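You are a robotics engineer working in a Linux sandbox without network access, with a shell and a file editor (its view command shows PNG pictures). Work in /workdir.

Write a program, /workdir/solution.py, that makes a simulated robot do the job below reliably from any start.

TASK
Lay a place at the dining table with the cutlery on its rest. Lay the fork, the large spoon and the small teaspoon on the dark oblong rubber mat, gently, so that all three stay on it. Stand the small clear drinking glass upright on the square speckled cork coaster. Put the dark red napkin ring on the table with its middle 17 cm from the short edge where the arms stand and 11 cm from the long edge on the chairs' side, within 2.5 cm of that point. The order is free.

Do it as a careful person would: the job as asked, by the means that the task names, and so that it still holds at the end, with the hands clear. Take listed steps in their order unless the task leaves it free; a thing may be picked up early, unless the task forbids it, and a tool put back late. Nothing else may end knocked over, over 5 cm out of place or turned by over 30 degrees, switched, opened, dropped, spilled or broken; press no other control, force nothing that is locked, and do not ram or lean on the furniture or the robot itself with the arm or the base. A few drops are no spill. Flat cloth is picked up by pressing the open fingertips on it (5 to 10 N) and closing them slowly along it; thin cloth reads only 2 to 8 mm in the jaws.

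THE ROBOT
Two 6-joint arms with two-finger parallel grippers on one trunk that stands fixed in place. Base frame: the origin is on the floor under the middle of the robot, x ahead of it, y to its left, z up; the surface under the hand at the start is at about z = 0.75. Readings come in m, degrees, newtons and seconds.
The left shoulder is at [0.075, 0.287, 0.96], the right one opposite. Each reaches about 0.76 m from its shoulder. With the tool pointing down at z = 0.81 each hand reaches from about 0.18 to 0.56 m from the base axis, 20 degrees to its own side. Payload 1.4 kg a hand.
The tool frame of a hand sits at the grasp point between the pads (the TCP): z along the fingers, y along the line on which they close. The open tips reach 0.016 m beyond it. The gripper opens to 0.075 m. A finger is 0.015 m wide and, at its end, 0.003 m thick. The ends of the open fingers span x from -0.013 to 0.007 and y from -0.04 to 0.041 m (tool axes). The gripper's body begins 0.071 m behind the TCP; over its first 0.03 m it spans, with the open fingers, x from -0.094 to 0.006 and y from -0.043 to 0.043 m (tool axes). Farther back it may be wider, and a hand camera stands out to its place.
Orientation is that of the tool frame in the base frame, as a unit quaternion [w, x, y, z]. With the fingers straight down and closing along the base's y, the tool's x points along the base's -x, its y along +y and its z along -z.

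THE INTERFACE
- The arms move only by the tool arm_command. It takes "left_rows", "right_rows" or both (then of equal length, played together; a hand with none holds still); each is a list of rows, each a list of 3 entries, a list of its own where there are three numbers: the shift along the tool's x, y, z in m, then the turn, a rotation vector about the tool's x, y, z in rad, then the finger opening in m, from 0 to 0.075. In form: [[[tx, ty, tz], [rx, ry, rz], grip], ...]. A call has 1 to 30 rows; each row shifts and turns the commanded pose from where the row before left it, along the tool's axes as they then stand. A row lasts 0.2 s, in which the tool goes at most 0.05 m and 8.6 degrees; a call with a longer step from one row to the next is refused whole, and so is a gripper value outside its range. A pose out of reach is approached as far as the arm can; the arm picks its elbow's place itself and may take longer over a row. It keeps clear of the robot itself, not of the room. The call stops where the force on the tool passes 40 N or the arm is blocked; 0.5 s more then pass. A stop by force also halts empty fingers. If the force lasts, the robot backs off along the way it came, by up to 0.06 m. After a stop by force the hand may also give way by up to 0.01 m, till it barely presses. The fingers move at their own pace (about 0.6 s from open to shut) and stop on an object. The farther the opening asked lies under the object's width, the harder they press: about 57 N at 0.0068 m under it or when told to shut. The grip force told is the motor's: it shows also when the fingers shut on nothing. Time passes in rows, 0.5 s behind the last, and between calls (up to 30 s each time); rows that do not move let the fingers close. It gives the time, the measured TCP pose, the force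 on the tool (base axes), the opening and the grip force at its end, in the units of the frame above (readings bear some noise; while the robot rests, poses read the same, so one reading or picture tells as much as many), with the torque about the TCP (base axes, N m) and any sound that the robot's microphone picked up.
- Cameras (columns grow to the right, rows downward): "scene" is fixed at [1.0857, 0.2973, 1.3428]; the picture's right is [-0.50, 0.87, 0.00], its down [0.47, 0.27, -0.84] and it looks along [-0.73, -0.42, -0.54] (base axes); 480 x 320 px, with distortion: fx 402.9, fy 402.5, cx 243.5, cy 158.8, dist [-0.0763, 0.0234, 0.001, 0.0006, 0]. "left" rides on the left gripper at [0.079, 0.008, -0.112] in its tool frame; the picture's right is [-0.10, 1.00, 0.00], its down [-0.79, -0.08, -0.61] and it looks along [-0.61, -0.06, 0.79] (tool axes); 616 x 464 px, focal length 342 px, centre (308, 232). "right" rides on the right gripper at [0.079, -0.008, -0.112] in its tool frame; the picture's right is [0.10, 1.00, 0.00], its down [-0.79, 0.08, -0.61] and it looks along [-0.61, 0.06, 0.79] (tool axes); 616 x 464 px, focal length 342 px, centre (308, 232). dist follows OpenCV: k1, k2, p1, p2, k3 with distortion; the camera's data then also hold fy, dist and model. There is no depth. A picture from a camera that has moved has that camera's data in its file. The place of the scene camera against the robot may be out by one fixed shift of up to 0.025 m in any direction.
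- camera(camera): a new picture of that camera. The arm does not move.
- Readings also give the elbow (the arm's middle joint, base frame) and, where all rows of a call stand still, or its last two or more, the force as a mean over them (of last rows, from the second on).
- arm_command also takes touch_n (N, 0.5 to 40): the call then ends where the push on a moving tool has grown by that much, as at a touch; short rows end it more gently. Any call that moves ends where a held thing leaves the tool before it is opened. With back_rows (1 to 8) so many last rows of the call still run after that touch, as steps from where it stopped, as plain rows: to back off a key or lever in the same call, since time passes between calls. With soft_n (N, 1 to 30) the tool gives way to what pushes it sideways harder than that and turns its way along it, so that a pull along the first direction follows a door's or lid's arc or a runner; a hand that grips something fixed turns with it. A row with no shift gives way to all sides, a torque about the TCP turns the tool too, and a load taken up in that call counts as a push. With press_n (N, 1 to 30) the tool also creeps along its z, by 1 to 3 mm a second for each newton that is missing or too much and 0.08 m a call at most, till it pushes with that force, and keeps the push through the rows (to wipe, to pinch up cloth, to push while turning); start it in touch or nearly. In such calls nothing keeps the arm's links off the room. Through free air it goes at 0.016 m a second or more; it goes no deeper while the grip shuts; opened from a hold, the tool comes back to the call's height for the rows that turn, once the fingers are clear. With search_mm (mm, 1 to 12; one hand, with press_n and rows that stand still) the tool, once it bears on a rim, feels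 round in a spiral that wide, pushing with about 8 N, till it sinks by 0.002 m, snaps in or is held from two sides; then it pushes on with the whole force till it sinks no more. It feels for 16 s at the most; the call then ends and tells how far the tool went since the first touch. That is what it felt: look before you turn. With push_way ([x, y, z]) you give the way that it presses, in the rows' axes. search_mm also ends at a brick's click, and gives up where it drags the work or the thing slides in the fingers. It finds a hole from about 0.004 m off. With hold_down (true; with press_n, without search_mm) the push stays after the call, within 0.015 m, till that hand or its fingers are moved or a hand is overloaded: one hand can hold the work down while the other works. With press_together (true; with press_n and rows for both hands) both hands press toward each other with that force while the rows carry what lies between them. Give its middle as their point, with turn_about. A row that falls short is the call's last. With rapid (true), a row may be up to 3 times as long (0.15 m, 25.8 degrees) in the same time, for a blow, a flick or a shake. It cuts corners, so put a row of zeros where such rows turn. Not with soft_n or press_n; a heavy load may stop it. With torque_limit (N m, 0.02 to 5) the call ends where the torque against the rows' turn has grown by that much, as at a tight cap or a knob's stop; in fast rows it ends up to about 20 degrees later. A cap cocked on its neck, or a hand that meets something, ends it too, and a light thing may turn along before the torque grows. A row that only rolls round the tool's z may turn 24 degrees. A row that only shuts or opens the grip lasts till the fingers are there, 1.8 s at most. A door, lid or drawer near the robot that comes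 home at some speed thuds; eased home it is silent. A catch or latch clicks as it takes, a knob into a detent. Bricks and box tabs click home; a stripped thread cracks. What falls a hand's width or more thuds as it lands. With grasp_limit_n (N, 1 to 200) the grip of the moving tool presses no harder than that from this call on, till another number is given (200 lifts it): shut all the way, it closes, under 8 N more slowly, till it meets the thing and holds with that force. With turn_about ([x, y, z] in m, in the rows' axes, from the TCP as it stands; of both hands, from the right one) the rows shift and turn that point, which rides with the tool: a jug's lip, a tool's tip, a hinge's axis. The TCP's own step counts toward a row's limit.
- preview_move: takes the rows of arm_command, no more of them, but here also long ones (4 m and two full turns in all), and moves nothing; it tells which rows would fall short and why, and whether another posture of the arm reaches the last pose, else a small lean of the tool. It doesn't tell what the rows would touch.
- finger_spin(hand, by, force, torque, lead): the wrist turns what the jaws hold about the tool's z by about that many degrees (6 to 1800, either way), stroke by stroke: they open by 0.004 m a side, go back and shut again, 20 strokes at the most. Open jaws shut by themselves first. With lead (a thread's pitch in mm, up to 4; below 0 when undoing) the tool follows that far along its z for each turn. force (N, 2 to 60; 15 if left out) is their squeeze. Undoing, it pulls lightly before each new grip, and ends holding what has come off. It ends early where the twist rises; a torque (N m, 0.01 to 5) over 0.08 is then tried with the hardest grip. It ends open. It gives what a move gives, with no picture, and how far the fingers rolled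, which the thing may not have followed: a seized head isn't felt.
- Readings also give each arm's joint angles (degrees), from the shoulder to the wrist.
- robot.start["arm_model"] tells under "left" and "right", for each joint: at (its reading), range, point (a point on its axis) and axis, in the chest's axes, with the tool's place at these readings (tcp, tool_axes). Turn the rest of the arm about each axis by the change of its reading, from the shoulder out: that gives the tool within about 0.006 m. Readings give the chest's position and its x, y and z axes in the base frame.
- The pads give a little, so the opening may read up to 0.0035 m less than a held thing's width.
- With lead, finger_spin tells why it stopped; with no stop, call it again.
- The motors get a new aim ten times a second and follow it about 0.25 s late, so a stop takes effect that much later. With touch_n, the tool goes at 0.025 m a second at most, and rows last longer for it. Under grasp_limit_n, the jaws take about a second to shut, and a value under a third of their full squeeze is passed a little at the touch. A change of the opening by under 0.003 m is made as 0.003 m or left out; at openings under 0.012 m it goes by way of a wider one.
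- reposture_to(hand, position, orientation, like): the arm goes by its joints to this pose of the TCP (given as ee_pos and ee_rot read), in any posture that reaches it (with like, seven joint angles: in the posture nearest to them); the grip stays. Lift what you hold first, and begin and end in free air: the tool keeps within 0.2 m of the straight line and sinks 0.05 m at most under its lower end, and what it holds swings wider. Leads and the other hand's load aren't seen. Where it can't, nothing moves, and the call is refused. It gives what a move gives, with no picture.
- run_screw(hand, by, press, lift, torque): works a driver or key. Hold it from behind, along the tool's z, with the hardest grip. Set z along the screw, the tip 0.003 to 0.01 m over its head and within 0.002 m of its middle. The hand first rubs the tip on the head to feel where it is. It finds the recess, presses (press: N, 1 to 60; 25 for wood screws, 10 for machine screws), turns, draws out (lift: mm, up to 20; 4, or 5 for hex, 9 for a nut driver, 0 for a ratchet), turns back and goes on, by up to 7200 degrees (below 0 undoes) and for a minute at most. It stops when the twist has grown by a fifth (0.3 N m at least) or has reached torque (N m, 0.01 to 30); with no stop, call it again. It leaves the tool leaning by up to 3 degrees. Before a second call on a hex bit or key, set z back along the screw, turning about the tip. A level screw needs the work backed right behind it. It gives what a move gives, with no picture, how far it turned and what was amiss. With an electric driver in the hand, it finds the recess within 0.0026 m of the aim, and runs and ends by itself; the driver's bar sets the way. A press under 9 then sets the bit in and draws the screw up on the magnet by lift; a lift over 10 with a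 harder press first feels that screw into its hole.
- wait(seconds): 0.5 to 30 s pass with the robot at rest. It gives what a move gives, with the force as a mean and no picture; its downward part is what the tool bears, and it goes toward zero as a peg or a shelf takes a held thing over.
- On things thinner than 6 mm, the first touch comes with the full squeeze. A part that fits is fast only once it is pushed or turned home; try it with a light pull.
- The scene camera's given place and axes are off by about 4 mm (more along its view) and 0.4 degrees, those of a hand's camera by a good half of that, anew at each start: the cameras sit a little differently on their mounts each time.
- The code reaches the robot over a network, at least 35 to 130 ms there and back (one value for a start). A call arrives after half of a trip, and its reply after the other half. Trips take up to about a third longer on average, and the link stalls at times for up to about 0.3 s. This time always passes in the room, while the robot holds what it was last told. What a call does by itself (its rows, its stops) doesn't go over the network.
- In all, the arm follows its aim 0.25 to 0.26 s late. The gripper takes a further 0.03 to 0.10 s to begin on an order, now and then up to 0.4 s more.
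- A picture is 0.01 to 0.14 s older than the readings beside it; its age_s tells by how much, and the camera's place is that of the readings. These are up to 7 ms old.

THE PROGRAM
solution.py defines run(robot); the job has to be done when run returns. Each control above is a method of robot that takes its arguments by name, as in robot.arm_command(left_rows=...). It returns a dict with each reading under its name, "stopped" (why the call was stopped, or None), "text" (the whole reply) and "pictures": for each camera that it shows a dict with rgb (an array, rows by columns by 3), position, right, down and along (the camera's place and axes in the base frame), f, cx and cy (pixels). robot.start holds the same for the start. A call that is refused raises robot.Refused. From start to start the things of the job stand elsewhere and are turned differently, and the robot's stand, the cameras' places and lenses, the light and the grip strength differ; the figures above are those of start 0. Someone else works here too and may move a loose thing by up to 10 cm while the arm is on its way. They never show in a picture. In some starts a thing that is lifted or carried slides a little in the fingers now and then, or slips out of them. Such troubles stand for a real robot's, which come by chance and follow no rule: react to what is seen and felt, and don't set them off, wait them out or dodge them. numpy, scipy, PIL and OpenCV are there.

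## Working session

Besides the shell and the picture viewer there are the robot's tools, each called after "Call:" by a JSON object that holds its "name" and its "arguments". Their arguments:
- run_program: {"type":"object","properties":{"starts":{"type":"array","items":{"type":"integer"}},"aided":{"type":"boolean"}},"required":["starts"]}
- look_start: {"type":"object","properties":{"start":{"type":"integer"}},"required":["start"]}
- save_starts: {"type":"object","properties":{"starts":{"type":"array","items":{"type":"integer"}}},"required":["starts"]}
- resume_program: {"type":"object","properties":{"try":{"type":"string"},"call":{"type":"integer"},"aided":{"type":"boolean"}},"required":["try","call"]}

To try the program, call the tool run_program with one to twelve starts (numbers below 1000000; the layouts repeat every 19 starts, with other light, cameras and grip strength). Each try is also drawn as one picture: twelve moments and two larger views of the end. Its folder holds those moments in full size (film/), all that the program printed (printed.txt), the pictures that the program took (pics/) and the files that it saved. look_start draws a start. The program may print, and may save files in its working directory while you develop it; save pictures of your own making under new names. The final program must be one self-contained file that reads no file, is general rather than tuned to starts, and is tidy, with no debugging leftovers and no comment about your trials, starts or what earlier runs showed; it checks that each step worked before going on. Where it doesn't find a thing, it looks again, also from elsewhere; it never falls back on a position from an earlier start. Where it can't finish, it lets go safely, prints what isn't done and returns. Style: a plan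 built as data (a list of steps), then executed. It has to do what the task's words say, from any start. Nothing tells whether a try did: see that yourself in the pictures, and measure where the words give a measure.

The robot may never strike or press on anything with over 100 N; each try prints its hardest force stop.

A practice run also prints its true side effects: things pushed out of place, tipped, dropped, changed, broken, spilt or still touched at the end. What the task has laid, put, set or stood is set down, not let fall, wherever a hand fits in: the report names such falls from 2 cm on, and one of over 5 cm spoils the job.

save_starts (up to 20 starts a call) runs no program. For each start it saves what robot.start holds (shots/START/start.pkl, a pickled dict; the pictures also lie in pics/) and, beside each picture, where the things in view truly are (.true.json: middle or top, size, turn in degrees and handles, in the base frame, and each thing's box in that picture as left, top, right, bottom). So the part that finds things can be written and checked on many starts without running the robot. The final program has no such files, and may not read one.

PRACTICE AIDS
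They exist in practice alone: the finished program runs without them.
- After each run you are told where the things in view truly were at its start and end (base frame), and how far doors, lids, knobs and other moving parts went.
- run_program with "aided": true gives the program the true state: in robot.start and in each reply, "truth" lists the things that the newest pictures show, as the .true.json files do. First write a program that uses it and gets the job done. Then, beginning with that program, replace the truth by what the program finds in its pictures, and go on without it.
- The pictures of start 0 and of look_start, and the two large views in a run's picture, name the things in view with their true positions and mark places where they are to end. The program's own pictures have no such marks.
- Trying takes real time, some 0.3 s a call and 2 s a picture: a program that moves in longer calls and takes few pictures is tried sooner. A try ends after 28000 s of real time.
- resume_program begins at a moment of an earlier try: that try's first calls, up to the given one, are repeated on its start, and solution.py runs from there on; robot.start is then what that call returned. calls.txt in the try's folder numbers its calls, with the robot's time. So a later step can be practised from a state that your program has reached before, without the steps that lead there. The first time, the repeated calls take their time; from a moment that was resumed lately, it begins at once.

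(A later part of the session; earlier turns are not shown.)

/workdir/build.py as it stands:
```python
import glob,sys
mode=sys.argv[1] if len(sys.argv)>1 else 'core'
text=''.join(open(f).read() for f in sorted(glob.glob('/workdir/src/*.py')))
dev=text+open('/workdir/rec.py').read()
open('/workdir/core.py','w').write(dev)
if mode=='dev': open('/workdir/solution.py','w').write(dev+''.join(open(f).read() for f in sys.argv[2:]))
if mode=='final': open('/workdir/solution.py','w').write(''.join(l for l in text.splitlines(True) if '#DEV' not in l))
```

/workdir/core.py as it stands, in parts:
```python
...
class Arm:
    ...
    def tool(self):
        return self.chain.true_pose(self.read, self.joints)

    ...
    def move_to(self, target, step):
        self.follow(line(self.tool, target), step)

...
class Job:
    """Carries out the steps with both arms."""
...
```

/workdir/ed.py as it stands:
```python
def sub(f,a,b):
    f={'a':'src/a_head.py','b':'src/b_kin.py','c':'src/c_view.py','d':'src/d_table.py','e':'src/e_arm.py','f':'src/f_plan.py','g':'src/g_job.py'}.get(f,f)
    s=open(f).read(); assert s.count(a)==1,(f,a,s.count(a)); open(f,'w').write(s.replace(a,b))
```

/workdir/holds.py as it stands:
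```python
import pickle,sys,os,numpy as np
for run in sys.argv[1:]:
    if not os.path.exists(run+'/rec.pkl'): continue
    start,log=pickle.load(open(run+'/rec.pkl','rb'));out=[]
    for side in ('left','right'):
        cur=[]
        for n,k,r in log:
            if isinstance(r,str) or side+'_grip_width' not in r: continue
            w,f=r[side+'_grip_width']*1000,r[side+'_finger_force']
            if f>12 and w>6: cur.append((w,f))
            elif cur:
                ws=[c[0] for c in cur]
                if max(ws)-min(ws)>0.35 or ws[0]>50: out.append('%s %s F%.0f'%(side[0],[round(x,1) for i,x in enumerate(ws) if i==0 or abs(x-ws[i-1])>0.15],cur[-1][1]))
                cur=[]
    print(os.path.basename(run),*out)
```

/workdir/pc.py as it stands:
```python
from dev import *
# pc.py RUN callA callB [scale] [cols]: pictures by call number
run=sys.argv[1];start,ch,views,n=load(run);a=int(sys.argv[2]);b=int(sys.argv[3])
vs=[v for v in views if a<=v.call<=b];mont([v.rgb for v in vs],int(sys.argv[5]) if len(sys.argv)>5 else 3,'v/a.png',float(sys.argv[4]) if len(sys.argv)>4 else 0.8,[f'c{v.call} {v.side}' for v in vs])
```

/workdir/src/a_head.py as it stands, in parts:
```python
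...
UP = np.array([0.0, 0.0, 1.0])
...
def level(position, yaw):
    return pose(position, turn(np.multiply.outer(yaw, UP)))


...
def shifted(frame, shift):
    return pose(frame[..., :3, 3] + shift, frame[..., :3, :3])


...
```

Call:
{"name": "run_program", "arguments": {"starts": [115,107,110,114]}}

```text
start 115: the program ran to its end; ended at 328 s after 267 calls; force stops 0; side effects: none; picture: runs/024_start115/film.png
truly, at the start (base frame, m): table fork middle [0.4, -0.17, 0.752], turned -180.0 degrees; drip mat middle [0.42, -0.07, 0.756], turned 90.0 degrees; table spoon middle [0.4, -0.23, 0.753], turned 180.0 degrees; teaspoon middle [0.45, 0.03, 0.752], turned 180.0 degrees; napkin ring middle [0.484, 0.092, 0.765], turned -160.0 degrees; left table setting top [0.57, -0.18, 0.75], turned 90.0 degrees; juice glass middle [0.604, 0.08, 0.793], turned -174.0 degrees; coaster middle [0.388, 0.138, 0.753], turned 3.0 degrees; vitamin tablet middle [0.3, 0.23, 0.757], turned 0.0 degrees; vitamin tablet middle [0.32, 0.23, 0.757], turned 0.0 degrees; vitamin dish middle [0.32, 0.23, 0.757], turned 0.0 degrees; vitamin tablet middle [0.34, 0.23, 0.757], turned 0.0 degrees; mon lid middle [0.39, 0.326, 0.772], turned to -0.0 degrees (shut 0.0, open 110.0); tue lid middle [0.42, 0.326, 0.772], turned to -0.0 degrees (shut 0.0, open 110.0); wed lid middle [0.45, 0.326, 0.772], turned to -0.0 degrees (shut 0.0, open 110.0); thu lid middle [0.48, 0.326, 0.772], turned to -0.0 degrees (shut 0.0, open 110.0)
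truly, at the end (base frame, m): table fork middle [0.419, -0.035, 0.764], turned -180.0 degrees; drip mat middle [0.42, -0.07, 0.756], turned 90.0 degrees; table spoon middle [0.413, -0.094, 0.765], turned -180.0 degrees; teaspoon middle [0.439, -0.065, 0.764], turned -180.0 degrees; napkin ring middle [0.419, -0.241, 0.765], turned -161.0 degrees; left table setting top [0.57, -0.18, 0.75], turned 90.0 degrees; juice glass middle [0.391, 0.138, 0.799], turned -174.0 degrees; coaster middle [0.388, 0.138, 0.753], turned 3.0 degrees; vitamin tablet middle [0.3, 0.23, 0.757], turned 0.0 degrees; vitamin tablet middle [0.32, 0.23, 0.757], turned 0.0 degrees; vitamin dish middle [0.32, 0.23, 0.757], turned 0.0 degrees; mon lid middle [0.39, 0.326, 0.772], turned to -0.0 degrees (shut 0.0, open 110.0); vitamin tablet middle [0.34, 0.23, 0.757], turned 0.0 degrees; tue lid middle [0.42, 0.326, 0.772], turned to -0.0 degrees (shut 0.0, open 110.0); wed lid middle [0.45, 0.326, 0.772], turned to -0.0 degrees (shut 0.0, open 110.0); thu lid middle [0.48, 0.326, 0.772], turned to -0.0 degrees (shut 0.0, open 110.0)
truly, parts that move: mon lid turns from 0 (shut) to 110 (open) degrees: -0 at the start, -0 to -0 on the way, -0 at the end; tue lid turns from 0 (shut) to 110 (open) degrees: -0 at the start, -0 to -0 on the way, -0 at the end; wed lid turns from 0 (shut) to 110 (open) degrees: -0 at the start, -0 to -0 on the way, -0 at the end; thu lid turns from 0 (shut) to 110 (open) degrees: -0 at the start, -0 to -0 on the way, -0 at the end; sat lid turns from 0 (shut) to 110 (open) degrees: -0 at the start, -0 to -0 on the way, -0 at the end; fri lid turns from 0 (shut) to 110 (open) degrees: -0 at the start, -0 to -0 on the way, -0 at the end; sun lid turns from 0 (shut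) to 110 (open) degrees: -0 at the start, -0 to -0 on the way, -0 at the end

start 107: the program ran to its end; ended at 334 s after 275 calls; force stops 0; side effects: none; picture: runs/024_start107/film.png
truly, at the start (base frame, m): table fork middle [0.35, -0.12, 0.752], turned -180.0 degrees; drip mat middle [0.37, -0.02, 0.756], turned 90.0 degrees; table spoon middle [0.35, -0.18, 0.753], turned 180.0 degrees; teaspoon middle [0.426, 0.078, 0.752], turned 1.0 degrees; napkin ring middle [0.47, 0.137, 0.765], turned 21.0 degrees; left table setting top [0.52, -0.13, 0.75], turned 90.0 degrees; juice glass middle [0.55, 0.116, 0.793], turned 83.0 degrees; coaster middle [0.248, 0.142, 0.753], turned 71.0 degrees; salt shaker middle [0.55, 0.25, 0.792], turned 0.0 degrees; vitamin dish middle [0.27, 0.28, 0.757], turned 0.0 degrees; wed lid middle [0.4, 0.376, 0.772], turned to -0.0 degrees (shut 0.0, open 110.0); tue lid middle [0.37, 0.376, 0.772], turned to -0.0 degrees (shut 0.0, open 110.0); thu lid middle [0.43, 0.376, 0.772], turned to -0.0 degrees (shut 0.0, open 110.0); mon lid middle [0.34, 0.376, 0.772], turned to -0.0 degrees (shut 0.0, open 110.0); fri lid middle [0.46, 0.376, 0.772], turned to -0.0 degrees (shut 0.0, open 110.0); vitamin organizer middle [0.43, 0.38, 0.76], turned 0.0 degrees
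truly, at the end (base frame, m): table fork middle [0.368, 0.015, 0.764], turned -180.0 degrees; drip mat middle [0.37, -0.02, 0.756], turned 90.0 degrees; table spoon middle [0.362, -0.045, 0.765], turned 180.0 degrees; teaspoon middle [0.38, -0.017, 0.764], turned 0.0 degrees; napkin ring middle [0.366, -0.193, 0.765], turned 61.0 degrees; left table setting top [0.52, -0.13, 0.75], turned 90.0 degrees; juice glass middle [0.249, 0.142, 0.799], turned 13.0 degrees; coaster middle [0.248, 0.142, 0.753], turned 71.0 degrees; vitamin tablet middle [0.25, 0.28, 0.757], turned 0.0 degrees; vitamin tablet middle [0.27, 0.28, 0.757], turned 0.0 degrees; vitamin tablet middle [0.29, 0.28, 0.757], turned 0.0 degrees; vitamin dish middle [0.27, 0.28, 0.757], turned 0.0 degrees; mon lid middle [0.34, 0.376, 0.772], turned to -0.0 degrees (shut 0.0, open 110.0); tue lid middle [0.37, 0.376, 0.772], turned to -0.0 degrees (shut 0.0, open 110.0); wed lid middle [0.4, 0.376, 0.772], turned to -0.0 degrees (shut 0.0, open 110.0); thu lid middle [0.43, 0.376, 0.772], turned to -0.0 degrees (shut 0.0, open 110.0)
truly, parts that move: wed lid turns from 0 (shut) to 110 (open) degrees: -0 at the start, -0 to -0 on the way, -0 at the end; tue lid turns from 0 (shut) to 110 (open) degrees: -0 at the start, -0 to -0 on the way, -0 at the end; thu lid turns from 0 (shut) to 110 (open) degrees: -0 at the start, -0 to -0 on the way, -0 at the end; mon lid turns from 0 (shut) to 110 (open) degrees: -0 at the start, -0 to -0 on the way, -0 at the end; fri lid turns from 0 (shut) to 110 (open) degrees: -0 at the start, -0 to -0 on the way, -0 at the end; sat lid turns from 0 (shut) to 110 (open) degrees: -0 at the start, -0 to -0 on the way, -0 at the end; sun lid turns from 0 (shut) to 110 (open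) degrees: -0 at the start, -0 to -0 on the way, -0 at the end

start 110: the program ran to its end; ended at 382 s after 305 calls; force stops 0; side effects: none; picture: runs/024_start110/film.png
truly, at the start (base frame, m): table fork middle [0.45, -0.12, 0.752], turned -180.0 degrees; drip mat middle [0.47, -0.02, 0.756], turned 90.0 degrees; table spoon middle [0.45, -0.18, 0.753], turned 180.0 degrees; teaspoon middle [0.5, 0.08, 0.752], turned 180.0 degrees; napkin ring middle [0.571, 0.19, 0.765], turned 53.0 degrees; left table setting top [0.62, -0.13, 0.75], turned 90.0 degrees; juice glass middle [0.696, 0.132, 0.793], turned 107.0 degrees; coaster middle [0.354, 0.129, 0.753], turned 141.0 degrees; vitamin tablet middle [0.35, 0.28, 0.757], turned 0.0 degrees; vitamin tablet middle [0.37, 0.28, 0.757], turned 0.0 degrees; vitamin dish middle [0.37, 0.28, 0.757], turned 0.0 degrees; vitamin tablet middle [0.39, 0.28, 0.757], turned 0.0 degrees; mon lid middle [0.44, 0.376, 0.772], turned to -0.0 degrees (shut 0.0, open 110.0); tue lid middle [0.47, 0.376, 0.772], turned to -0.0 degrees (shut 0.0, open 110.0); wed lid middle [0.5, 0.376, 0.772], turned to -0.0 degrees (shut 0.0, open 110.0); thu lid middle [0.53, 0.376, 0.772], turned to -0.0 degrees (shut 0.0, open 110.0)
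truly, at the end (base frame, m): table fork middle [0.471, 0.01, 0.764], turned 180.0 degrees; drip mat middle [0.47, -0.02, 0.756], turned 90.0 degrees; table spoon middle [0.462, -0.049, 0.765], turned -180.0 degrees; teaspoon middle [0.504, -0.022, 0.764], turned 180.0 degrees; napkin ring middle [0.466, -0.197, 0.765], turned -8.0 degrees; left table setting top [0.62, -0.13, 0.75], turned 90.0 degrees; juice glass middle [0.354, 0.127, 0.799], turned 88.0 degrees; coaster middle [0.354, 0.129, 0.753], turned 141.0 degrees; vitamin tablet middle [0.35, 0.28, 0.757], turned 0.0 degrees; vitamin tablet middle [0.37, 0.28, 0.757], turned 0.0 degrees; vitamin dish middle [0.37, 0.28, 0.757], turned 0.0 degrees; vitamin tablet middle [0.39, 0.28, 0.757], turned 0.0 degrees; mon lid middle [0.44, 0.376, 0.772], turned to -0.0 degrees (shut 0.0, open 110.0); tue lid middle [0.47, 0.376, 0.772], turned to -0.0 degrees (shut 0.0, open 110.0); wed lid middle [0.5, 0.376, 0.772], turned to -0.0 degrees (shut 0.0, open 110.0); thu lid middle [0.53, 0.376, 0.772], turned to -0.0 degrees (shut 0.0, open 110.0)
truly, parts that move: mon lid turns from 0 (shut) to 110 (open) degrees: -0 at the start, -0 to -0 on the way, -0 at the end; tue lid turns from 0 (shut) to 110 (open) degrees: -0 at the start, -0 to -0 on the way, -0 at the end; wed lid turns from 0 (shut) to 110 (open) degrees: -0 at the start, -0 to -0 on the way, -0 at the end; thu lid turns from 0 (shut) to 110 (open) degrees: -0 at the start, -0 to -0 on the way, -0 at the end; fri lid turns from 0 (shut) to 110 (open) degrees: -0 at the start, -0 to -0 on the way, -0 at the end; sat lid turns from 0 (shut) to 110 (open) degrees: -0 at the start, -0 to -0 on the way, -0 at the end; sun lid turns from 0 (shut) to 110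 (open) degrees: -0 at the start, -0 to -0 on the way, -0 at the end
Trying again: the fork has been moved.

start 114: the program ran to its end; ended at 331 s after 268 calls; force stops 0; side effects: none; picture: runs/024_start114/film.png
truly, at the start (base frame, m): table fork middle [0.4, -0.12, 0.752], turned -180.0 degrees; drip mat middle [0.42, -0.02, 0.756], turned 90.0 degrees; table spoon middle [0.4, -0.18, 0.753], turned 180.0 degrees; teaspoon middle [0.45, 0.08, 0.752], turned 180.0 degrees; napkin ring middle [0.412, 0.16, 0.765], turned 121.0 degrees; left table setting top [0.57, -0.13, 0.75], turned 90.0 degrees; juice glass middle [0.673, 0.066, 0.793], turned -29.0 degrees; coaster middle [0.305, 0.144, 0.753], turned 134.0 degrees; vitamin tablet middle [0.3, 0.28, 0.757], turned 0.0 degrees; vitamin tablet middle [0.32, 0.28, 0.757], turned 0.0 degrees; vitamin dish middle [0.32, 0.28, 0.757], turned 0.0 degrees; vitamin tablet middle [0.34, 0.28, 0.757], turned 0.0 degrees; mon lid middle [0.39, 0.376, 0.772], turned to -0.0 degrees (shut 0.0, open 110.0); tue lid middle [0.42, 0.376, 0.772], turned to -0.0 degrees (shut 0.0, open 110.0); wed lid middle [0.45, 0.376, 0.772], turned to -0.0 degrees (shut 0.0, open 110.0); thu lid middle [0.48, 0.376, 0.772], turned to -0.0 degrees (shut 0.0, open 110.0)
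truly, at the end (base frame, m): table fork middle [0.42, 0.015, 0.764], turned -180.0 degrees; drip mat middle [0.42, -0.02, 0.756], turned 90.0 degrees; table spoon middle [0.412, -0.046, 0.765], turned -180.0 degrees; teaspoon middle [0.44, -0.015, 0.764], turned -180.0 degrees; napkin ring middle [0.418, -0.194, 0.765], turned 122.0 degrees; left table setting top [0.57, -0.13, 0.75], turned 90.0 degrees; juice glass middle [0.302, 0.146, 0.799], turned -48.0 degrees; coaster middle [0.305, 0.144, 0.753], turned 134.0 degrees; vitamin tablet middle [0.3, 0.28, 0.757], turned 0.0 degrees; vitamin tablet middle [0.32, 0.28, 0.757], turned 0.0 degrees; vitamin dish middle [0.32, 0.28, 0.757], turned 0.0 degrees; vitamin tablet middle [0.34, 0.28, 0.757], turned 0.0 degrees; mon lid middle [0.39, 0.376, 0.772], turned to -0.0 degrees (shut 0.0, open 110.0); tue lid middle [0.42, 0.376, 0.772], turned to -0.0 degrees (shut 0.0, open 110.0); wed lid middle [0.45, 0.376, 0.772], turned to -0.0 degrees (shut 0.0, open 110.0); thu lid middle [0.48, 0.376, 0.772], turned to -0.0 degrees (shut 0.0, open 110.0)
truly, parts that move: mon lid turns from 0 (shut) to 110 (open) degrees: -0 at the start, -0 to -0 on the way, -0 at the end; tue lid turns from 0 (shut) to 110 (open) degrees: -0 at the start, -0 to -0 on the way, -0 at the end; wed lid turns from 0 (shut) to 110 (open) degrees: -0 at the start, -0 to -0 on the way, -0 at the end; thu lid turns from 0 (shut) to 110 (open) degrees: -0 at the start, -0 to -0 on the way, -0 at the end; fri lid turns from 0 (shut) to 110 (open) degrees: -0 at the start, -0 to -0 on the way, -0 at the end; sat lid turns from 0 (shut) to 110 (open) degrees: -0 at the start, -0 to -0 on the way, -0 at the end; sun lid turns from 0 (shut) to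 110 (open) degrees: -0 at the start, -0 to -0 on the way, -0 at the end
```

```bash
cd /workdir; python3 holds.py runs/024_*; for s in 115 107 110 114; do echo "## $s"; grep -E "^(==|lags|down|!!)" runs/024_start$s/dev.txt | awk '/^==/{n=$2;k=0} /^lags/{k++; if(!(n~/fork|spoon/ && k==1)) {printf "%s %s | ", n, $0; getline; print $0}} /^!!/{print}' | cut -c1-220; done
```

```text
024_start107 l [56.3] F23
024_start110 l [55.8] F24
024_start114 l [57.2] F23
024_start115 l [56.6, 56.2, 56.6] F22
## 115
fork lags 17:-0.1 12:-0.4 8:1.5 3:0.6 -1:3.3 | down d[2.3, 1.2, 2.0] r[0.5, -0.6, -0.1] F[-2, -1, 2] w11.5
spoon lags 17:-1.2 12:-1.6 8:-0.4 3:-0.8 -1:2.4 -6:6.1 | down d[1.6, 0.4, 0.5] r[0.2, -0.4, 0.0] F[-1, -1, 6] w11.5
teaspoon lags 12:-0.6 7:1.0 3:0.1 -2:2.7 -6:6.7 | down d[-0.6, 0.2, 0.6] r[0.0, 0.1, 0.0] F[0, 1, 4] w9.6
ring lags 24:-0.1 20:-0.2 15:-0.3 11:1.1 6:-0.3 2:0.7 -3:0.9 -7:5.0 | down d[0.9, 0.1, -2.3] r[0.1, -0.3, -0.1] F[-3, 1, 7] w43.7
glass lags 35:1.2 30:1.1 26:1.7 21:1.3 17:0.7 12:0.1 8:0.8 3:0.7 -1:0.0 -6:4.1 | down d[0.7, -0.2, -1.5] r[-0.3, -0.3, -0.0] F[-1, 1, 4] w56.6
## 107
fork lags 16:-1.1 11:0.6 7:0.7 2:-0.1 -2:2.8 -7:6.5 | down d[1.3, 1.0, -0.2] r[0.3, -0.5, 0.1] F[-4, -4, 4] w11.4
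spoon lags 16:-0.9 11:0.5 7:-1.4 2:0.5 -2:2.2 -7:6.5 | down d[0.6, 0.4, -0.4] r[0.2, -0.3, -0.1] F[2, 1, 5] w11.4
teaspoon lags 17:0.7 13:2.2 8:0.8 4:2.6 -1:1.2 -5:5.8 | down d[0.8, -0.1, 0.4] r[-0.1, -0.2, 0.0] F[0, 1, 3] w9.4
ring lags 23:-0.7 18:-1.7 14:-0.1 9:-0.3 5:1.9 0:5.3 | down d[-0.9, 0.2, 5.7] r[0.3, 0.1, -0.0] F[-4, 0, 9] w43.5
glass lags 35:0.3 31:0.6 26:0.3 22:0.7 17:0.2 13:0.4 8:0.8 4:0.8 -1:0.3 -5:4.7 | down d[1.1, -0.1, -0.5] r[0.2, -0.3, 0.2] F[1, 2, 6] w56.3
## 110
!! 61 the fork has been moved
fork lags 17:1.3 13:2.3 8:0.5 4:-1.1 -1:2.3 -5:6.4 | down d[-0.0, -0.1, 1.2] r[0.0, -0.0, 0.0] F[0, 0, 3] w11.2
spoon lags 16:0.0 12:2.4 7:1.4 3:0.3 -2:3.4 | down d[-1.2, 0.1, 1.7] r[-0.3, 0.4, -0.1] F[-5, -3, 2] w11.2
teaspoon lags 17:0.3 12:0.8 8:-1.2 3:0.6 -1:1.7 -6:6.3 | down d[0.9, -0.4, 0.7] r[-0.3, -0.4, -0.1] F[1, 0, 3] w9.5
ring lags 26:-0.6 22:4.0 17:1.2 13:3.0 8:4.7 | down d[1.8, -0.7, 12.8] r[-0.5, -0.5, 0.0] F[-1, 2, 2] w44.5
ring lags 26:1.6 22:0.8 17:0.7 13:-0.7 8:1.3 4:0.8 -1:0.5 -5:4.5 | down d[0.6, 0.4, -0.9] r[-0.0, 0.0, 0.0] F[0, 0, 4] w46.2
glass lags 35:-1.2 31:-0.3 26:-1.1 22:-1.8 17:-0.8 13:-1.3 8:-0.9 4:-2.0 -1:-1.3 -5:3.2 | down d[3.2, -0.6, -2.1] r[-0.2, -0.6, 0.1] F[0, -1, 2] w55.8
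## 114
fork lags 16:-0.2 12:-1.7 7:-2.8 3:1.1 -2:2.6 -6:6.2 | down d[2.3, 2.4, 0.1] r[0.4, -0.3, -0.1] F[1, 0, 4] w11.2
spoon lags 15:-0.3 11:-0.9 6:-1.5 2:0.1 -3:3.4 | down d[0.7, -0.1, 0.8] r[0.0, -0.0, -0.0] F[-1, 0, 2] w11.2
teaspoon lags 16:0.6 12:0.8 7:-1.2 3:0.7 -2:3.7 | down d[-0.8, 0.6, 2.0] r[0.2, 0.0, 0.1] F[-1, 1, 1] w9.5
ring lags 23:-0.8 19:-0.2 14:-0.6 10:-0.5 5:-0.6 1:-1.4 -4:-0.4 -8:3.2 | down d[-1.0, -0.9, -5.1] r[-0.0, 0.4, -0.1] F[-3, 0, 7] w43.9
glass lags 32:-0.6 27:-0.1 23:0.1 18:-0.6 14:-1.3 9:-0.3 5:-0.9 0:-1.1 -4:1.1 -9:4.9 | down d[1.4, -3.9, -3.6] r[-1.1, -0.4, -0.4] F[1, 2, 3] w57.2
```

```bash
cd /workdir && python3 - <<'EOF'
from ed import sub
sub('e','np.interp(height, [0, 0.02], [0.003, 0.006])','np.interp(height, [0, 0.006], [0.003, 0.006])')
EOF
cat > x_slide.py <<'EOF'


# test build: round things hang lower in the jaws than the program believes, as after a slide
SLIDE = {'glass': 0.024, 'ring': 0.014}
_take = Job.take
def take(self, arm, thing, grasp):
    slide = SLIDE.pop(thing.name, 0.0)
    _take(self, arm, thing, shifted(grasp, slide * UP))
    arm.hold = arm.hold @ level(slide * UP, 0.0)
    if slide:
        arm.move_to(shifted(arm.tool, (thing.lift - slide) * UP), 0.008)
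        dev('SLID', thing.name, slide, arm.opening)
Job.take = take
EOF
python3 build.py dev x_slide.py
```

```text
(no output)
```

Call:
{"name": "run_program", "arguments": {"starts": [115,108,106,112]}}

```text
start 115: the program ran to its end; ended at 431 s after 364 calls; force stops 0; side effects: none; picture: runs/025_start115/film.png
truly, at the start (base frame, m): table fork middle [0.4, -0.17, 0.752], turned -180.0 degrees; drip mat middle [0.42, -0.07, 0.756], turned 90.0 degrees; table spoon middle [0.4, -0.23, 0.753], turned 180.0 degrees; teaspoon middle [0.45, 0.03, 0.752], turned 180.0 degrees; napkin ring middle [0.484, 0.092, 0.765], turned -160.0 degrees; left table setting top [0.57, -0.18, 0.75], turned 90.0 degrees; juice glass middle [0.604, 0.08, 0.793], turned -174.0 degrees; coaster middle [0.388, 0.138, 0.753], turned 3.0 degrees; vitamin tablet middle [0.3, 0.23, 0.757], turned 0.0 degrees; vitamin tablet middle [0.32, 0.23, 0.757], turned 0.0 degrees; vitamin dish middle [0.32, 0.23, 0.757], turned 0.0 degrees; vitamin tablet middle [0.34, 0.23, 0.757], turned 0.0 degrees; mon lid middle [0.39, 0.326, 0.772], turned to -0.0 degrees (shut 0.0, open 110.0); tue lid middle [0.42, 0.326, 0.772], turned to -0.0 degrees (shut 0.0, open 110.0); wed lid middle [0.45, 0.326, 0.772], turned to -0.0 degrees (shut 0.0, open 110.0); thu lid middle [0.48, 0.326, 0.772], turned to -0.0 degrees (shut 0.0, open 110.0)
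truly, at the end (base frame, m): table fork middle [0.417, -0.038, 0.764], turned 180.0 degrees; drip mat middle [0.42, -0.07, 0.756], turned 90.0 degrees; table spoon middle [0.414, -0.094, 0.765], turned -180.0 degrees; teaspoon middle [0.438, -0.066, 0.764], turned -179.0 degrees; napkin ring middle [0.418, -0.245, 0.765], turned -164.0 degrees; left table setting top [0.57, -0.18, 0.75], turned 90.0 degrees; juice glass middle [0.392, 0.135, 0.799], turned -168.0 degrees; coaster middle [0.388, 0.138, 0.753], turned 3.0 degrees; vitamin tablet middle [0.3, 0.23, 0.757], turned 0.0 degrees; vitamin tablet middle [0.32, 0.23, 0.757], turned 0.0 degrees; vitamin dish middle [0.32, 0.23, 0.757], turned 0.0 degrees; mon lid middle [0.39, 0.326, 0.772], turned to -0.0 degrees (shut 0.0, open 110.0); vitamin tablet middle [0.34, 0.23, 0.757], turned 0.0 degrees; tue lid middle [0.42, 0.326, 0.772], turned to -0.0 degrees (shut 0.0, open 110.0); wed lid middle [0.45, 0.326, 0.772], turned to -0.0 degrees (shut 0.0, open 110.0); thu lid middle [0.48, 0.326, 0.772], turned to -0.0 degrees (shut 0.0, open 110.0)
truly, parts that move: mon lid turns from 0 (shut) to 110 (open) degrees: -0 at the start, -0 to -0 on the way, -0 at the end; tue lid turns from 0 (shut) to 110 (open) degrees: -0 at the start, -0 to -0 on the way, -0 at the end; wed lid turns from 0 (shut) to 110 (open) degrees: -0 at the start, -0 to -0 on the way, -0 at the end; thu lid turns from 0 (shut) to 110 (open) degrees: -0 at the start, -0 to -0 on the way, -0 at the end; sat lid turns from 0 (shut) to 110 (open) degrees: -0 at the start, -0 to -0 on the way, -0 at the end; fri lid turns from 0 (shut) to 110 (open) degrees: -0 at the start, -0 to -0 on the way, -0 at the end; sun lid turns from 0 (shut)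 to 110 (open) degrees: -0 at the start, -0 to -0 on the way, -0 at the end
Trying again: the fork has been moved.
Looking round again: the fork is not to be seen where it was.
Trying again: the teaspoon slipped out of the fingers.

start 108: the program ran to its end; ended at 348 s after 277 calls; force stops 0; side effects: none; picture: runs/025_start108/film.png
truly, at the start (base frame, m): table fork middle [0.4, -0.07, 0.752], turned -180.0 degrees; drip mat middle [0.42, 0.03, 0.756], turned 90.0 degrees; table spoon middle [0.4, -0.13, 0.753], turned -180.0 degrees; teaspoon middle [0.489, 0.135, 0.752], turned 9.0 degrees; napkin ring middle [0.476, 0.223, 0.765], turned 168.0 degrees; left table setting top [0.57, -0.08, 0.75], turned 90.0 degrees; juice glass middle [0.701, 0.141, 0.793], turned -76.0 degrees; coaster middle [0.329, 0.221, 0.753], turned -72.0 degrees; vitamin tablet middle [0.34, 0.33, 0.757], turned 0.0 degrees; vitamin tablet middle [0.32, 0.33, 0.757], turned 0.0 degrees; vitamin dish middle [0.32, 0.33, 0.757], turned 0.0 degrees; vitamin tablet middle [0.3, 0.33, 0.757], turned 0.0 degrees; mon lid middle [0.39, 0.427, 0.772], turned to -0.0 degrees (shut 0.0, open 110.0); tue lid middle [0.42, 0.427, 0.772], turned to -0.0 degrees (shut 0.0, open 110.0); wed lid middle [0.45, 0.427, 0.772], turned to -0.0 degrees (shut 0.0, open 110.0); thu lid middle [0.48, 0.427, 0.772], turned to -0.0 degrees (shut 0.0, open 110.0)
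truly, at the end (base frame, m): table fork middle [0.421, 0.061, 0.764], turned -180.0 degrees; drip mat middle [0.42, 0.03, 0.756], turned 90.0 degrees; table spoon middle [0.411, 0.002, 0.765], turned -180.0 degrees; teaspoon middle [0.402, 0.035, 0.764], turned -1.0 degrees; napkin ring middle [0.426, -0.145, 0.765], turned 165.0 degrees; left table setting top [0.57, -0.08, 0.75], turned 90.0 degrees; juice glass middle [0.336, 0.219, 0.799], turned -114.0 degrees; coaster middle [0.33, 0.221, 0.753], turned -72.0 degrees; vitamin tablet middle [0.3, 0.33, 0.757], turned 0.0 degrees; vitamin tablet middle [0.32, 0.33, 0.757], turned 0.0 degrees; vitamin dish middle [0.32, 0.33, 0.757], turned 0.0 degrees; vitamin tablet middle [0.34, 0.33, 0.757], turned 0.0 degrees; mon lid middle [0.39, 0.427, 0.772], turned to -0.0 degrees (shut 0.0, open 110.0); tue lid middle [0.42, 0.427, 0.772], turned to -0.0 degrees (shut 0.0, open 110.0); wed lid middle [0.45, 0.427, 0.772], turned to -0.0 degrees (shut 0.0, open 110.0); thu lid middle [0.48, 0.427, 0.772], turned to -0.0 degrees (shut 0.0, open 110.0)
truly, parts that move: mon lid turns from 0 (shut) to 110 (open) degrees: -0 at the start, -0 to -0 on the way, -0 at the end; tue lid turns from 0 (shut) to 110 (open) degrees: -0 at the start, -0 to -0 on the way, -0 at the end; wed lid turns from 0 (shut) to 110 (open) degrees: -0 at the start, -0 to -0 on the way, -0 at the end; thu lid turns from 0 (shut) to 110 (open) degrees: -0 at the start, -0 to -0 on the way, -0 at the end; fri lid turns from 0 (shut) to 110 (open) degrees: -0 at the start, -0 to -0 on the way, -0 at the end; sat lid turns from 0 (shut) to 110 (open) degrees: -0 at the start, -0 to -0 on the way, -0 at the end; sun lid turns from 0 (shut) to 110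 (open) degrees: -0 at the start, -0 to -0 on the way, -0 at the end
Trying again: the fork has been moved.

start 106: the program ran to its end; ended at 334 s after 258 calls; force stops 0; side effects: none; picture: runs/025_start106/film.png
truly, at the start (base frame, m): table fork middle [0.4, -0.12, 0.752], turned -180.0 degrees; drip mat middle [0.42, -0.02, 0.756], turned 90.0 degrees; table spoon middle [0.4, -0.18, 0.753], turned 180.0 degrees; teaspoon middle [0.37, 0.072, 0.752], turned 4.0 degrees; napkin ring middle [0.526, 0.164, 0.765], turned -145.0 degrees; left table setting top [0.57, -0.13, 0.75], turned 90.0 degrees; juice glass middle [0.607, -0.011, 0.793], turned -50.0 degrees; coaster middle [0.411, 0.167, 0.753], turned 162.0 degrees; vitamin tablet middle [0.32, 0.28, 0.757], turned 0.0 degrees; vitamin tablet middle [0.3, 0.28, 0.757], turned 0.0 degrees; vitamin tablet middle [0.34, 0.28, 0.757], turned 0.0 degrees; vitamin dish middle [0.32, 0.28, 0.757], turned 0.0 degrees; mon lid middle [0.39, 0.376, 0.772], turned to -0.0 degrees (shut 0.0, open 110.0); tue lid middle [0.42, 0.376, 0.772], turned to -0.0 degrees (shut 0.0, open 110.0); wed lid middle [0.45, 0.376, 0.772], turned to -0.0 degrees (shut 0.0, open 110.0); salt shaker middle [0.6, 0.25, 0.792], turned 0.0 degrees
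truly, at the end (base frame, m): table fork middle [0.418, 0.011, 0.764], turned 179.0 degrees; drip mat middle [0.42, -0.02, 0.756], turned 90.0 degrees; table spoon middle [0.414, -0.047, 0.765], turned -180.0 degrees; teaspoon middle [0.403, -0.018, 0.764], turned 0.0 degrees; napkin ring middle [0.426, -0.199, 0.765], turned -113.0 degrees; left table setting top [0.57, -0.13, 0.75], turned 90.0 degrees; juice glass middle [0.415, 0.175, 0.799], turned -1.0 degrees; coaster middle [0.411, 0.167, 0.753], turned 162.0 degrees; vitamin tablet middle [0.3, 0.28, 0.757], turned 0.0 degrees; vitamin tablet middle [0.32, 0.28, 0.757], turned 0.0 degrees; vitamin dish middle [0.32, 0.28, 0.757], turned 0.0 degrees; vitamin tablet middle [0.34, 0.28, 0.757], turned 0.0 degrees; mon lid middle [0.39, 0.376, 0.772], turned to -0.0 degrees (shut 0.0, open 110.0); tue lid middle [0.42, 0.376, 0.772], turned to -0.0 degrees (shut 0.0, open 110.0); wed lid middle [0.45, 0.376, 0.772], turned to -0.0 degrees (shut 0.0, open 110.0); thu lid middle [0.48, 0.376, 0.772], turned to -0.0 degrees (shut 0.0, open 110.0)
truly, parts that move: mon lid turns from 0 (shut) to 110 (open) degrees: -0 at the start, -0 to -0 on the way, -0 at the end; tue lid turns from 0 (shut) to 110 (open) degrees: -0 at the start, -0 to -0 on the way, -0 at the end; wed lid turns from 0 (shut) to 110 (open) degrees: -0 at the start, -0 to -0 on the way, -0 at the end; thu lid turns from 0 (shut) to 110 (open) degrees: -0 at the start, -0 to -0 on the way, -0 at the end; fri lid turns from 0 (shut) to 110 (open) degrees: -0 at the start, -0 to -0 on the way, -0 at the end; sat lid turns from 0 (shut) to 110 (open) degrees: -0 at the start, -0 to -0 on the way, -0 at the end; sun lid turns from 0 (shut) to 110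 (open) degrees: -0 at the start, -0 to -0 on the way, -0 at the end

start 112: the program ran to its end; ended at 357 s after 296 calls; force stops 0; side effects: none; picture: runs/025_start112/film.png
truly, at the start (base frame, m): table fork middle [0.4, -0.07, 0.752], turned -180.0 degrees; drip mat middle [0.42, 0.03, 0.756], turned 90.0 degrees; table spoon middle [0.4, -0.13, 0.753], turned 180.0 degrees; teaspoon middle [0.5, 0.203, 0.752], turned -36.0 degrees; napkin ring middle [0.361, 0.262, 0.765], turned 97.0 degrees; left table setting top [0.57, -0.08, 0.75], turned 90.0 degrees; juice glass middle [0.697, 0.176, 0.793], turned 84.0 degrees; coaster middle [0.282, 0.164, 0.753], turned 97.0 degrees; vitamin tablet middle [0.32, 0.33, 0.757], turned 0.0 degrees; vitamin tablet middle [0.34, 0.33, 0.757], turned 0.0 degrees; vitamin tablet middle [0.3, 0.33, 0.757], turned 0.0 degrees; vitamin dish middle [0.32, 0.33, 0.757], turned 0.0 degrees; mon lid middle [0.39, 0.426, 0.772], turned to -0.0 degrees (shut 0.0, open 110.0); tue lid middle [0.42, 0.426, 0.772], turned to -0.0 degrees (shut 0.0, open 110.0); wed lid middle [0.45, 0.426, 0.772], turned to -0.0 degrees (shut 0.0, open 110.0); thu lid middle [0.48, 0.426, 0.772], turned to -0.0 degrees (shut 0.0, open 110.0)
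truly, at the end (base frame, m): table fork middle [0.422, 0.062, 0.764], turned 179.0 degrees; drip mat middle [0.42, 0.03, 0.756], turned 90.0 degrees; table spoon middle [0.412, 0.002, 0.765], turned 180.0 degrees; teaspoon middle [0.401, 0.033, 0.764], turned 0.0 degrees; napkin ring middle [0.425, -0.148, 0.765], turned 97.0 degrees; left table setting top [0.57, -0.08, 0.75], turned 90.0 degrees; juice glass middle [0.281, 0.163, 0.799], turned 38.0 degrees; coaster middle [0.283, 0.163, 0.753], turned 97.0 degrees; vitamin tablet middle [0.3, 0.33, 0.757], turned 0.0 degrees; vitamin tablet middle [0.32, 0.33, 0.757], turned 0.0 degrees; vitamin dish middle [0.32, 0.33, 0.757], turned 0.0 degrees; vitamin tablet middle [0.34, 0.33, 0.757], turned 0.0 degrees; mon lid middle [0.39, 0.426, 0.772], turned to -0.0 degrees (shut 0.0, open 110.0); tue lid middle [0.42, 0.426, 0.772], turned to -0.0 degrees (shut 0.0, open 110.0); wed lid middle [0.45, 0.426, 0.772], turned to -0.0 degrees (shut 0.0, open 110.0); thu lid middle [0.48, 0.426, 0.772], turned to -0.0 degrees (shut 0.0, open 110.0)
truly, parts that move: mon lid turns from 0 (shut) to 110 (open) degrees: -0 at the start, -0 to -0 on the way, -0 at the end; tue lid turns from 0 (shut) to 110 (open) degrees: -0 at the start, -0 to -0 on the way, -0 at the end; wed lid turns from 0 (shut) to 110 (open) degrees: -0 at the start, -0 to -0 on the way, -0 at the end; thu lid turns from 0 (shut) to 110 (open) degrees: -0 at the start, -0 to -0 on the way, -0 at the end; fri lid turns from 0 (shut) to 110 (open) degrees: -0 at the start, -0 to -0 on the way, -0 at the end; sat lid turns from 0 (shut) to 110 (open) degrees: -0 at the start, -0 to -0 on the way, -0 at the end; sun lid turns from 0 (shut) to 110 (open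) degrees: -0 at the start, -0 to -0 on the way, -0 at the end
Trying again: the glass slipped out of the fingers.
```

```bash
cd /workdir && python3 holds.py runs/025_*; for s in 115 108 106 112; do echo "## $s"; grep -E "^(==|lags|down|!!|SLID|STOP)" runs/025_start$s/dev.txt | awk '/^==/{n=$2} n~/ring|glass/ && !/^down/{print} n~/ring|glass/ && /^lags/{getline; print "    ",$0}' | cut -c1-260; done; grep -A30 "^== glass" runs/025_start112/dev.txt | grep -v "locate .* 1[2-4] " | cut -c1-160 | head -40
```

```text
025_start106 r [59.0] F21
025_start108 l [43.5, 42.9] F21 l [58.6] F22
025_start112 l [59.3] F23 l [56.6] F25
025_start115 l [59.2, 58.1] F23 r [45.1, 44.0] F23
## 115
== ring right  yaw 50 tilt 28
SLID ring 0.014 0.0451
lags 24:-0.4 19:-1.2 15:1.2 10:5.1 6:8.9
     down d[1.2, 1.0, 14.6] r[0.6, -0.5, -0.2] F[-4, 0, 10] w44.0
== glass left  yaw -10 tilt 35
SLID glass 0.024 0.0592
lags 35:2.4 31:2.6 26:1.1 22:2.4 17:5.8 13:9.6
     down d[5.2, -3.7, 22.3] r[-0.6, -1.6, 0.0] F[-3, 2, 5] w58.1
## 108
== ring left  yaw -60 tilt 28
SLID ring 0.014 0.0435
lags 27:2.6 22:0.3 18:4.6 13:9.3
     down d[2.1, -2.1, 22.8] r[-0.7, -0.4, 0.0] F[0, 0, 3] w42.9
== glass left  yaw -20 tilt 49
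SLID glass 0.024 0.0586
lags 35:1.9 30:0.2 26:0.6 21:1.1 17:5.0 12:9.3
     down d[6.7, -3.6, 21.4] r[-1.6, -1.3, -0.3] F[-1, 0, 6] w58.6
## 106
== glass right  yaw 40 tilt 42
SLID glass 0.024 0.059
lags 40:5.9 35:2.6 31:4.7 26:3.3 22:5.8 17:8.6
     down d[2.9, 1.2, 25.9] r[0.8, -0.7, -0.2] F[-4, -5, 1] w59.0
== ring left  yaw -90 tilt 35
SLID ring 0.014 0.0454
lags 28:3.4 23:2.3 19:3.1 14:6.4
     down d[2.8, -3.2, 20.8] r[-1.0, -0.8, 0.0] F[2, -3, 2] w45.1
## 112
== ring left  yaw -60 tilt 28
SLID ring 0.014 0.046
lags 27:0.3 22:1.8 18:2.4 13:4.2 9:8.5
     down d[3.5, -2.5, 17.2] r[-0.7, -0.5, 0.1] F[4, -4, 4] w46.0
== glass left  yaw -10 tilt 49
SLID glass 0.024 0.0593
STOPPED 191 98, 0.003] | right_ft_force: [-0.2, -0.2, 0.0] | right_wrist_torque: [0.03, 0.0, -0.04] | right_grip_width: 0.0242 | right_finger_force: 0.0 | right_joint angles: [4.5, -10.0, 0.0, 114.1, 75.0, 89.6, -2.8] | right_elbow: [0.0341, -0.302, 1.2199] | 
!! 193 the glass slipped out of the fingers
== glass left  yaw -30 tilt 35
lags 36:1.2 31:0.3 27:-0.3 22:-0.1 18:-0.6 13:-0.0 9:0.2 4:-0.2 -0:0.7 -5:4.6
     down d[1.5, -1.6, -0.3] r[-0.7, -0.0, 0.0] F[-3, 2, 10] w56.6
== glass left  yaw -10 tilt 49
travel left 85 top 0.906
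  locate glass 1 ['0.79+0.15'] [ 2.1 -2.1]
near d[0.4, 1.3, 0.4] r[0.0, 0.0, 0.1] F[-1, 0, -2] w74.9
  locate glass 1 ['0.77+0.15'] [-0.9 -0.4]
near d[0.2, -0.1, -1.3] r[-0.1, 0.0, 0.0] F[-8, 2, 1] w74.9
  locate glass 1 ['0.69+0.15', '0.69-0.15', '0.43-0.15'] [-4.4 -0.5]
near d[1.1, 0.7, 0.1] r[0.2, -0.0, 0.3] F[-7, 2, -1] w74.9
down d[1.1, 0.7, 0.1] r[0.2, -0.0, 0.3] F[-7, 2, -1] w74.9
shut d[1.9, 0.4, 0.4] r[0.1, -0.3, 0.4] F[-1, 0, 2] w59.3
SLID glass 0.024 0.0593
travel left 86 top 0.856
STOPPED 191 98, 0.003] | right_ft_force: [-0.2, -0.2, 0.0] | right_wrist_torque: [0.03, 0.0, -0.04] | right_grip_width: 0.0242 | right_finger_force: 0.0 | right
!! 193 the glass slipped out of the fingers
  locate glass 1 ['0.94-0.15', '0.43+0.15'] [33.6  0.8]
choose glass ['0.9', 'inf']
== glass left  yaw -30 tilt 35
travel left 17 top 0.885
  locate glass 1 ['0.95+0.15'] [ 2.  -0.1]
near d[3.1, -0.4, 5.2] r[-0.1, -0.7, -0.1] F[9, -2, 0] w74.9
  locate glass 1 ['0.91+0.15'] [ 0.8 -3.7]
near d[1.2, -0.0, 1.5] r[-0.1, -0.3, 0.0] F[-4, 0, -3] w74.9
  locate glass 1 ['0.83+0.15'] [1.1 1.1]
near d[1.2, -1.1, 2.2] r[-0.1, -0.0, -0.0] F[-7, 1, 0] w74.9
down d[1.2, -1.1, 2.2] r[-0.1, -0.0, -0.0] F[-7, 1, 0] w74.9
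shut d[1.2, -1.4, 2.4] r[-0.1, -0.0, -0.0] F[-5, 1, 1] w56.6
travel left 75 top 0.858
  locate coaster 1 ['0.66+0.15', '0.31-0.15', '0.27-0.15'] [-3.3  0.3]
lags 36:1.2 31:0.3 27:-0.3 22:-0.1 18:-0.6 13:-0.0 9:0.2 4:-0.2 -0:0.7 -5:4.6
down d[1.5, -1.6, -0.3] r[-0.7, -0.0, 0.0] F[-3, 2, 10] w56.6
  locate coaster 1 ['0.64+0.15', '0.00-0.15'] [1.3 0.9]
  locate glass 1 ['0.85+0.15'] [-3.4  3.4]
travel left 15 top 0.989
  loose glass [('0.62+0.15', [273.0, 161.0, 756.0], [-0.0, -0.0]), ('0.62+0.05', [272.0, 157.0, 756.0], [1.0, -3.0])]
  loose glass [('0.62+0.15', [273.0, 161.0, 756.0], [-0.0, -0.0]), ('0.62+0.05', [272.0, 157.0, 756.0], [1.0, -3.0])]
survey [7, 6] {'table': [237, -261], 'mat': [411, 26], 'coaster': [274, 160], 'pill box': [472, 424], 'fork': [413, 58], 'spoon': [404, -2], 'teaspoon': [392, 3
travel right 15 top 0.988
```

```bash
cd /workdir && python3 - <<'EOF'
from ed import sub
sub('e','np.interp(height, [0, 0.006], [0.003, 0.006])','np.interp(height, [0, 0.01], [0.003, 0.008])')
sub('g','arm.tool[2, 3] - end[2, 3] - 0.006','arm.tool[2, 3] - end[2, 3] - 0.005')
EOF
python3 build.py dev; grep -B3 -A12 "fork has been moved" runs/025_start115/dev.txt | grep -v "locate .* 1[2-4] " | cut -c1-200; python3 pc.py 025_start115 54 75 0.7 3
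```

```text
near d[-0.2, -0.2, 0.5] r[0.1, -0.3, 0.0] F[0, 0, 2] w34.4
  locate fork 1 ['0.35+0.15', '0.62-0.15', '0.38-0.15'] [-5.5 11.1]
  locate fork 1 ['0.61+0.15', '0.46-0.15', '0.45-0.15'] [-6.  13.9]
!! 63 the fork has been moved
  locate fork 1 ['0.42+0.15', '0.20-0.15', '0.00-0.15'] [ 0.1 -2.7]
  locate fork 1 ['0.55+0.15', '0.61-0.15', '0.40-0.15'] [-7.3  0.1]
choose fork ['7.7', '0.5']
== fork right  yaw 1 tilt 16
travel right 17 top 0.847
  locate fork 1 ['0.45+0.15', '0.18-0.15', '0.00-0.15'] [ 1.3 -2.7]
  locate fork 1 ['0.55+0.15', '0.62-0.15', '0.39-0.15'] [-0.2 -0.2]
near d[0.1, 0.3, -0.1] r[-0.1, 0.3, 0.0] F[-6, -3, 1] w31.4
  locate fork 1 ['0.39+0.15', '0.60-0.15', '0.54-0.15'] [ 3.1 -4.3]
  locate fork 1 ['0.57+0.15', '0.40-0.15', '0.38-0.15'] [-0.2 -0.1]
near d[0.1, -0.3, -1.0] r[0.0, -0.1, 0.3] F[-3, -1, 2] w31.4
lags -5:5.1
```

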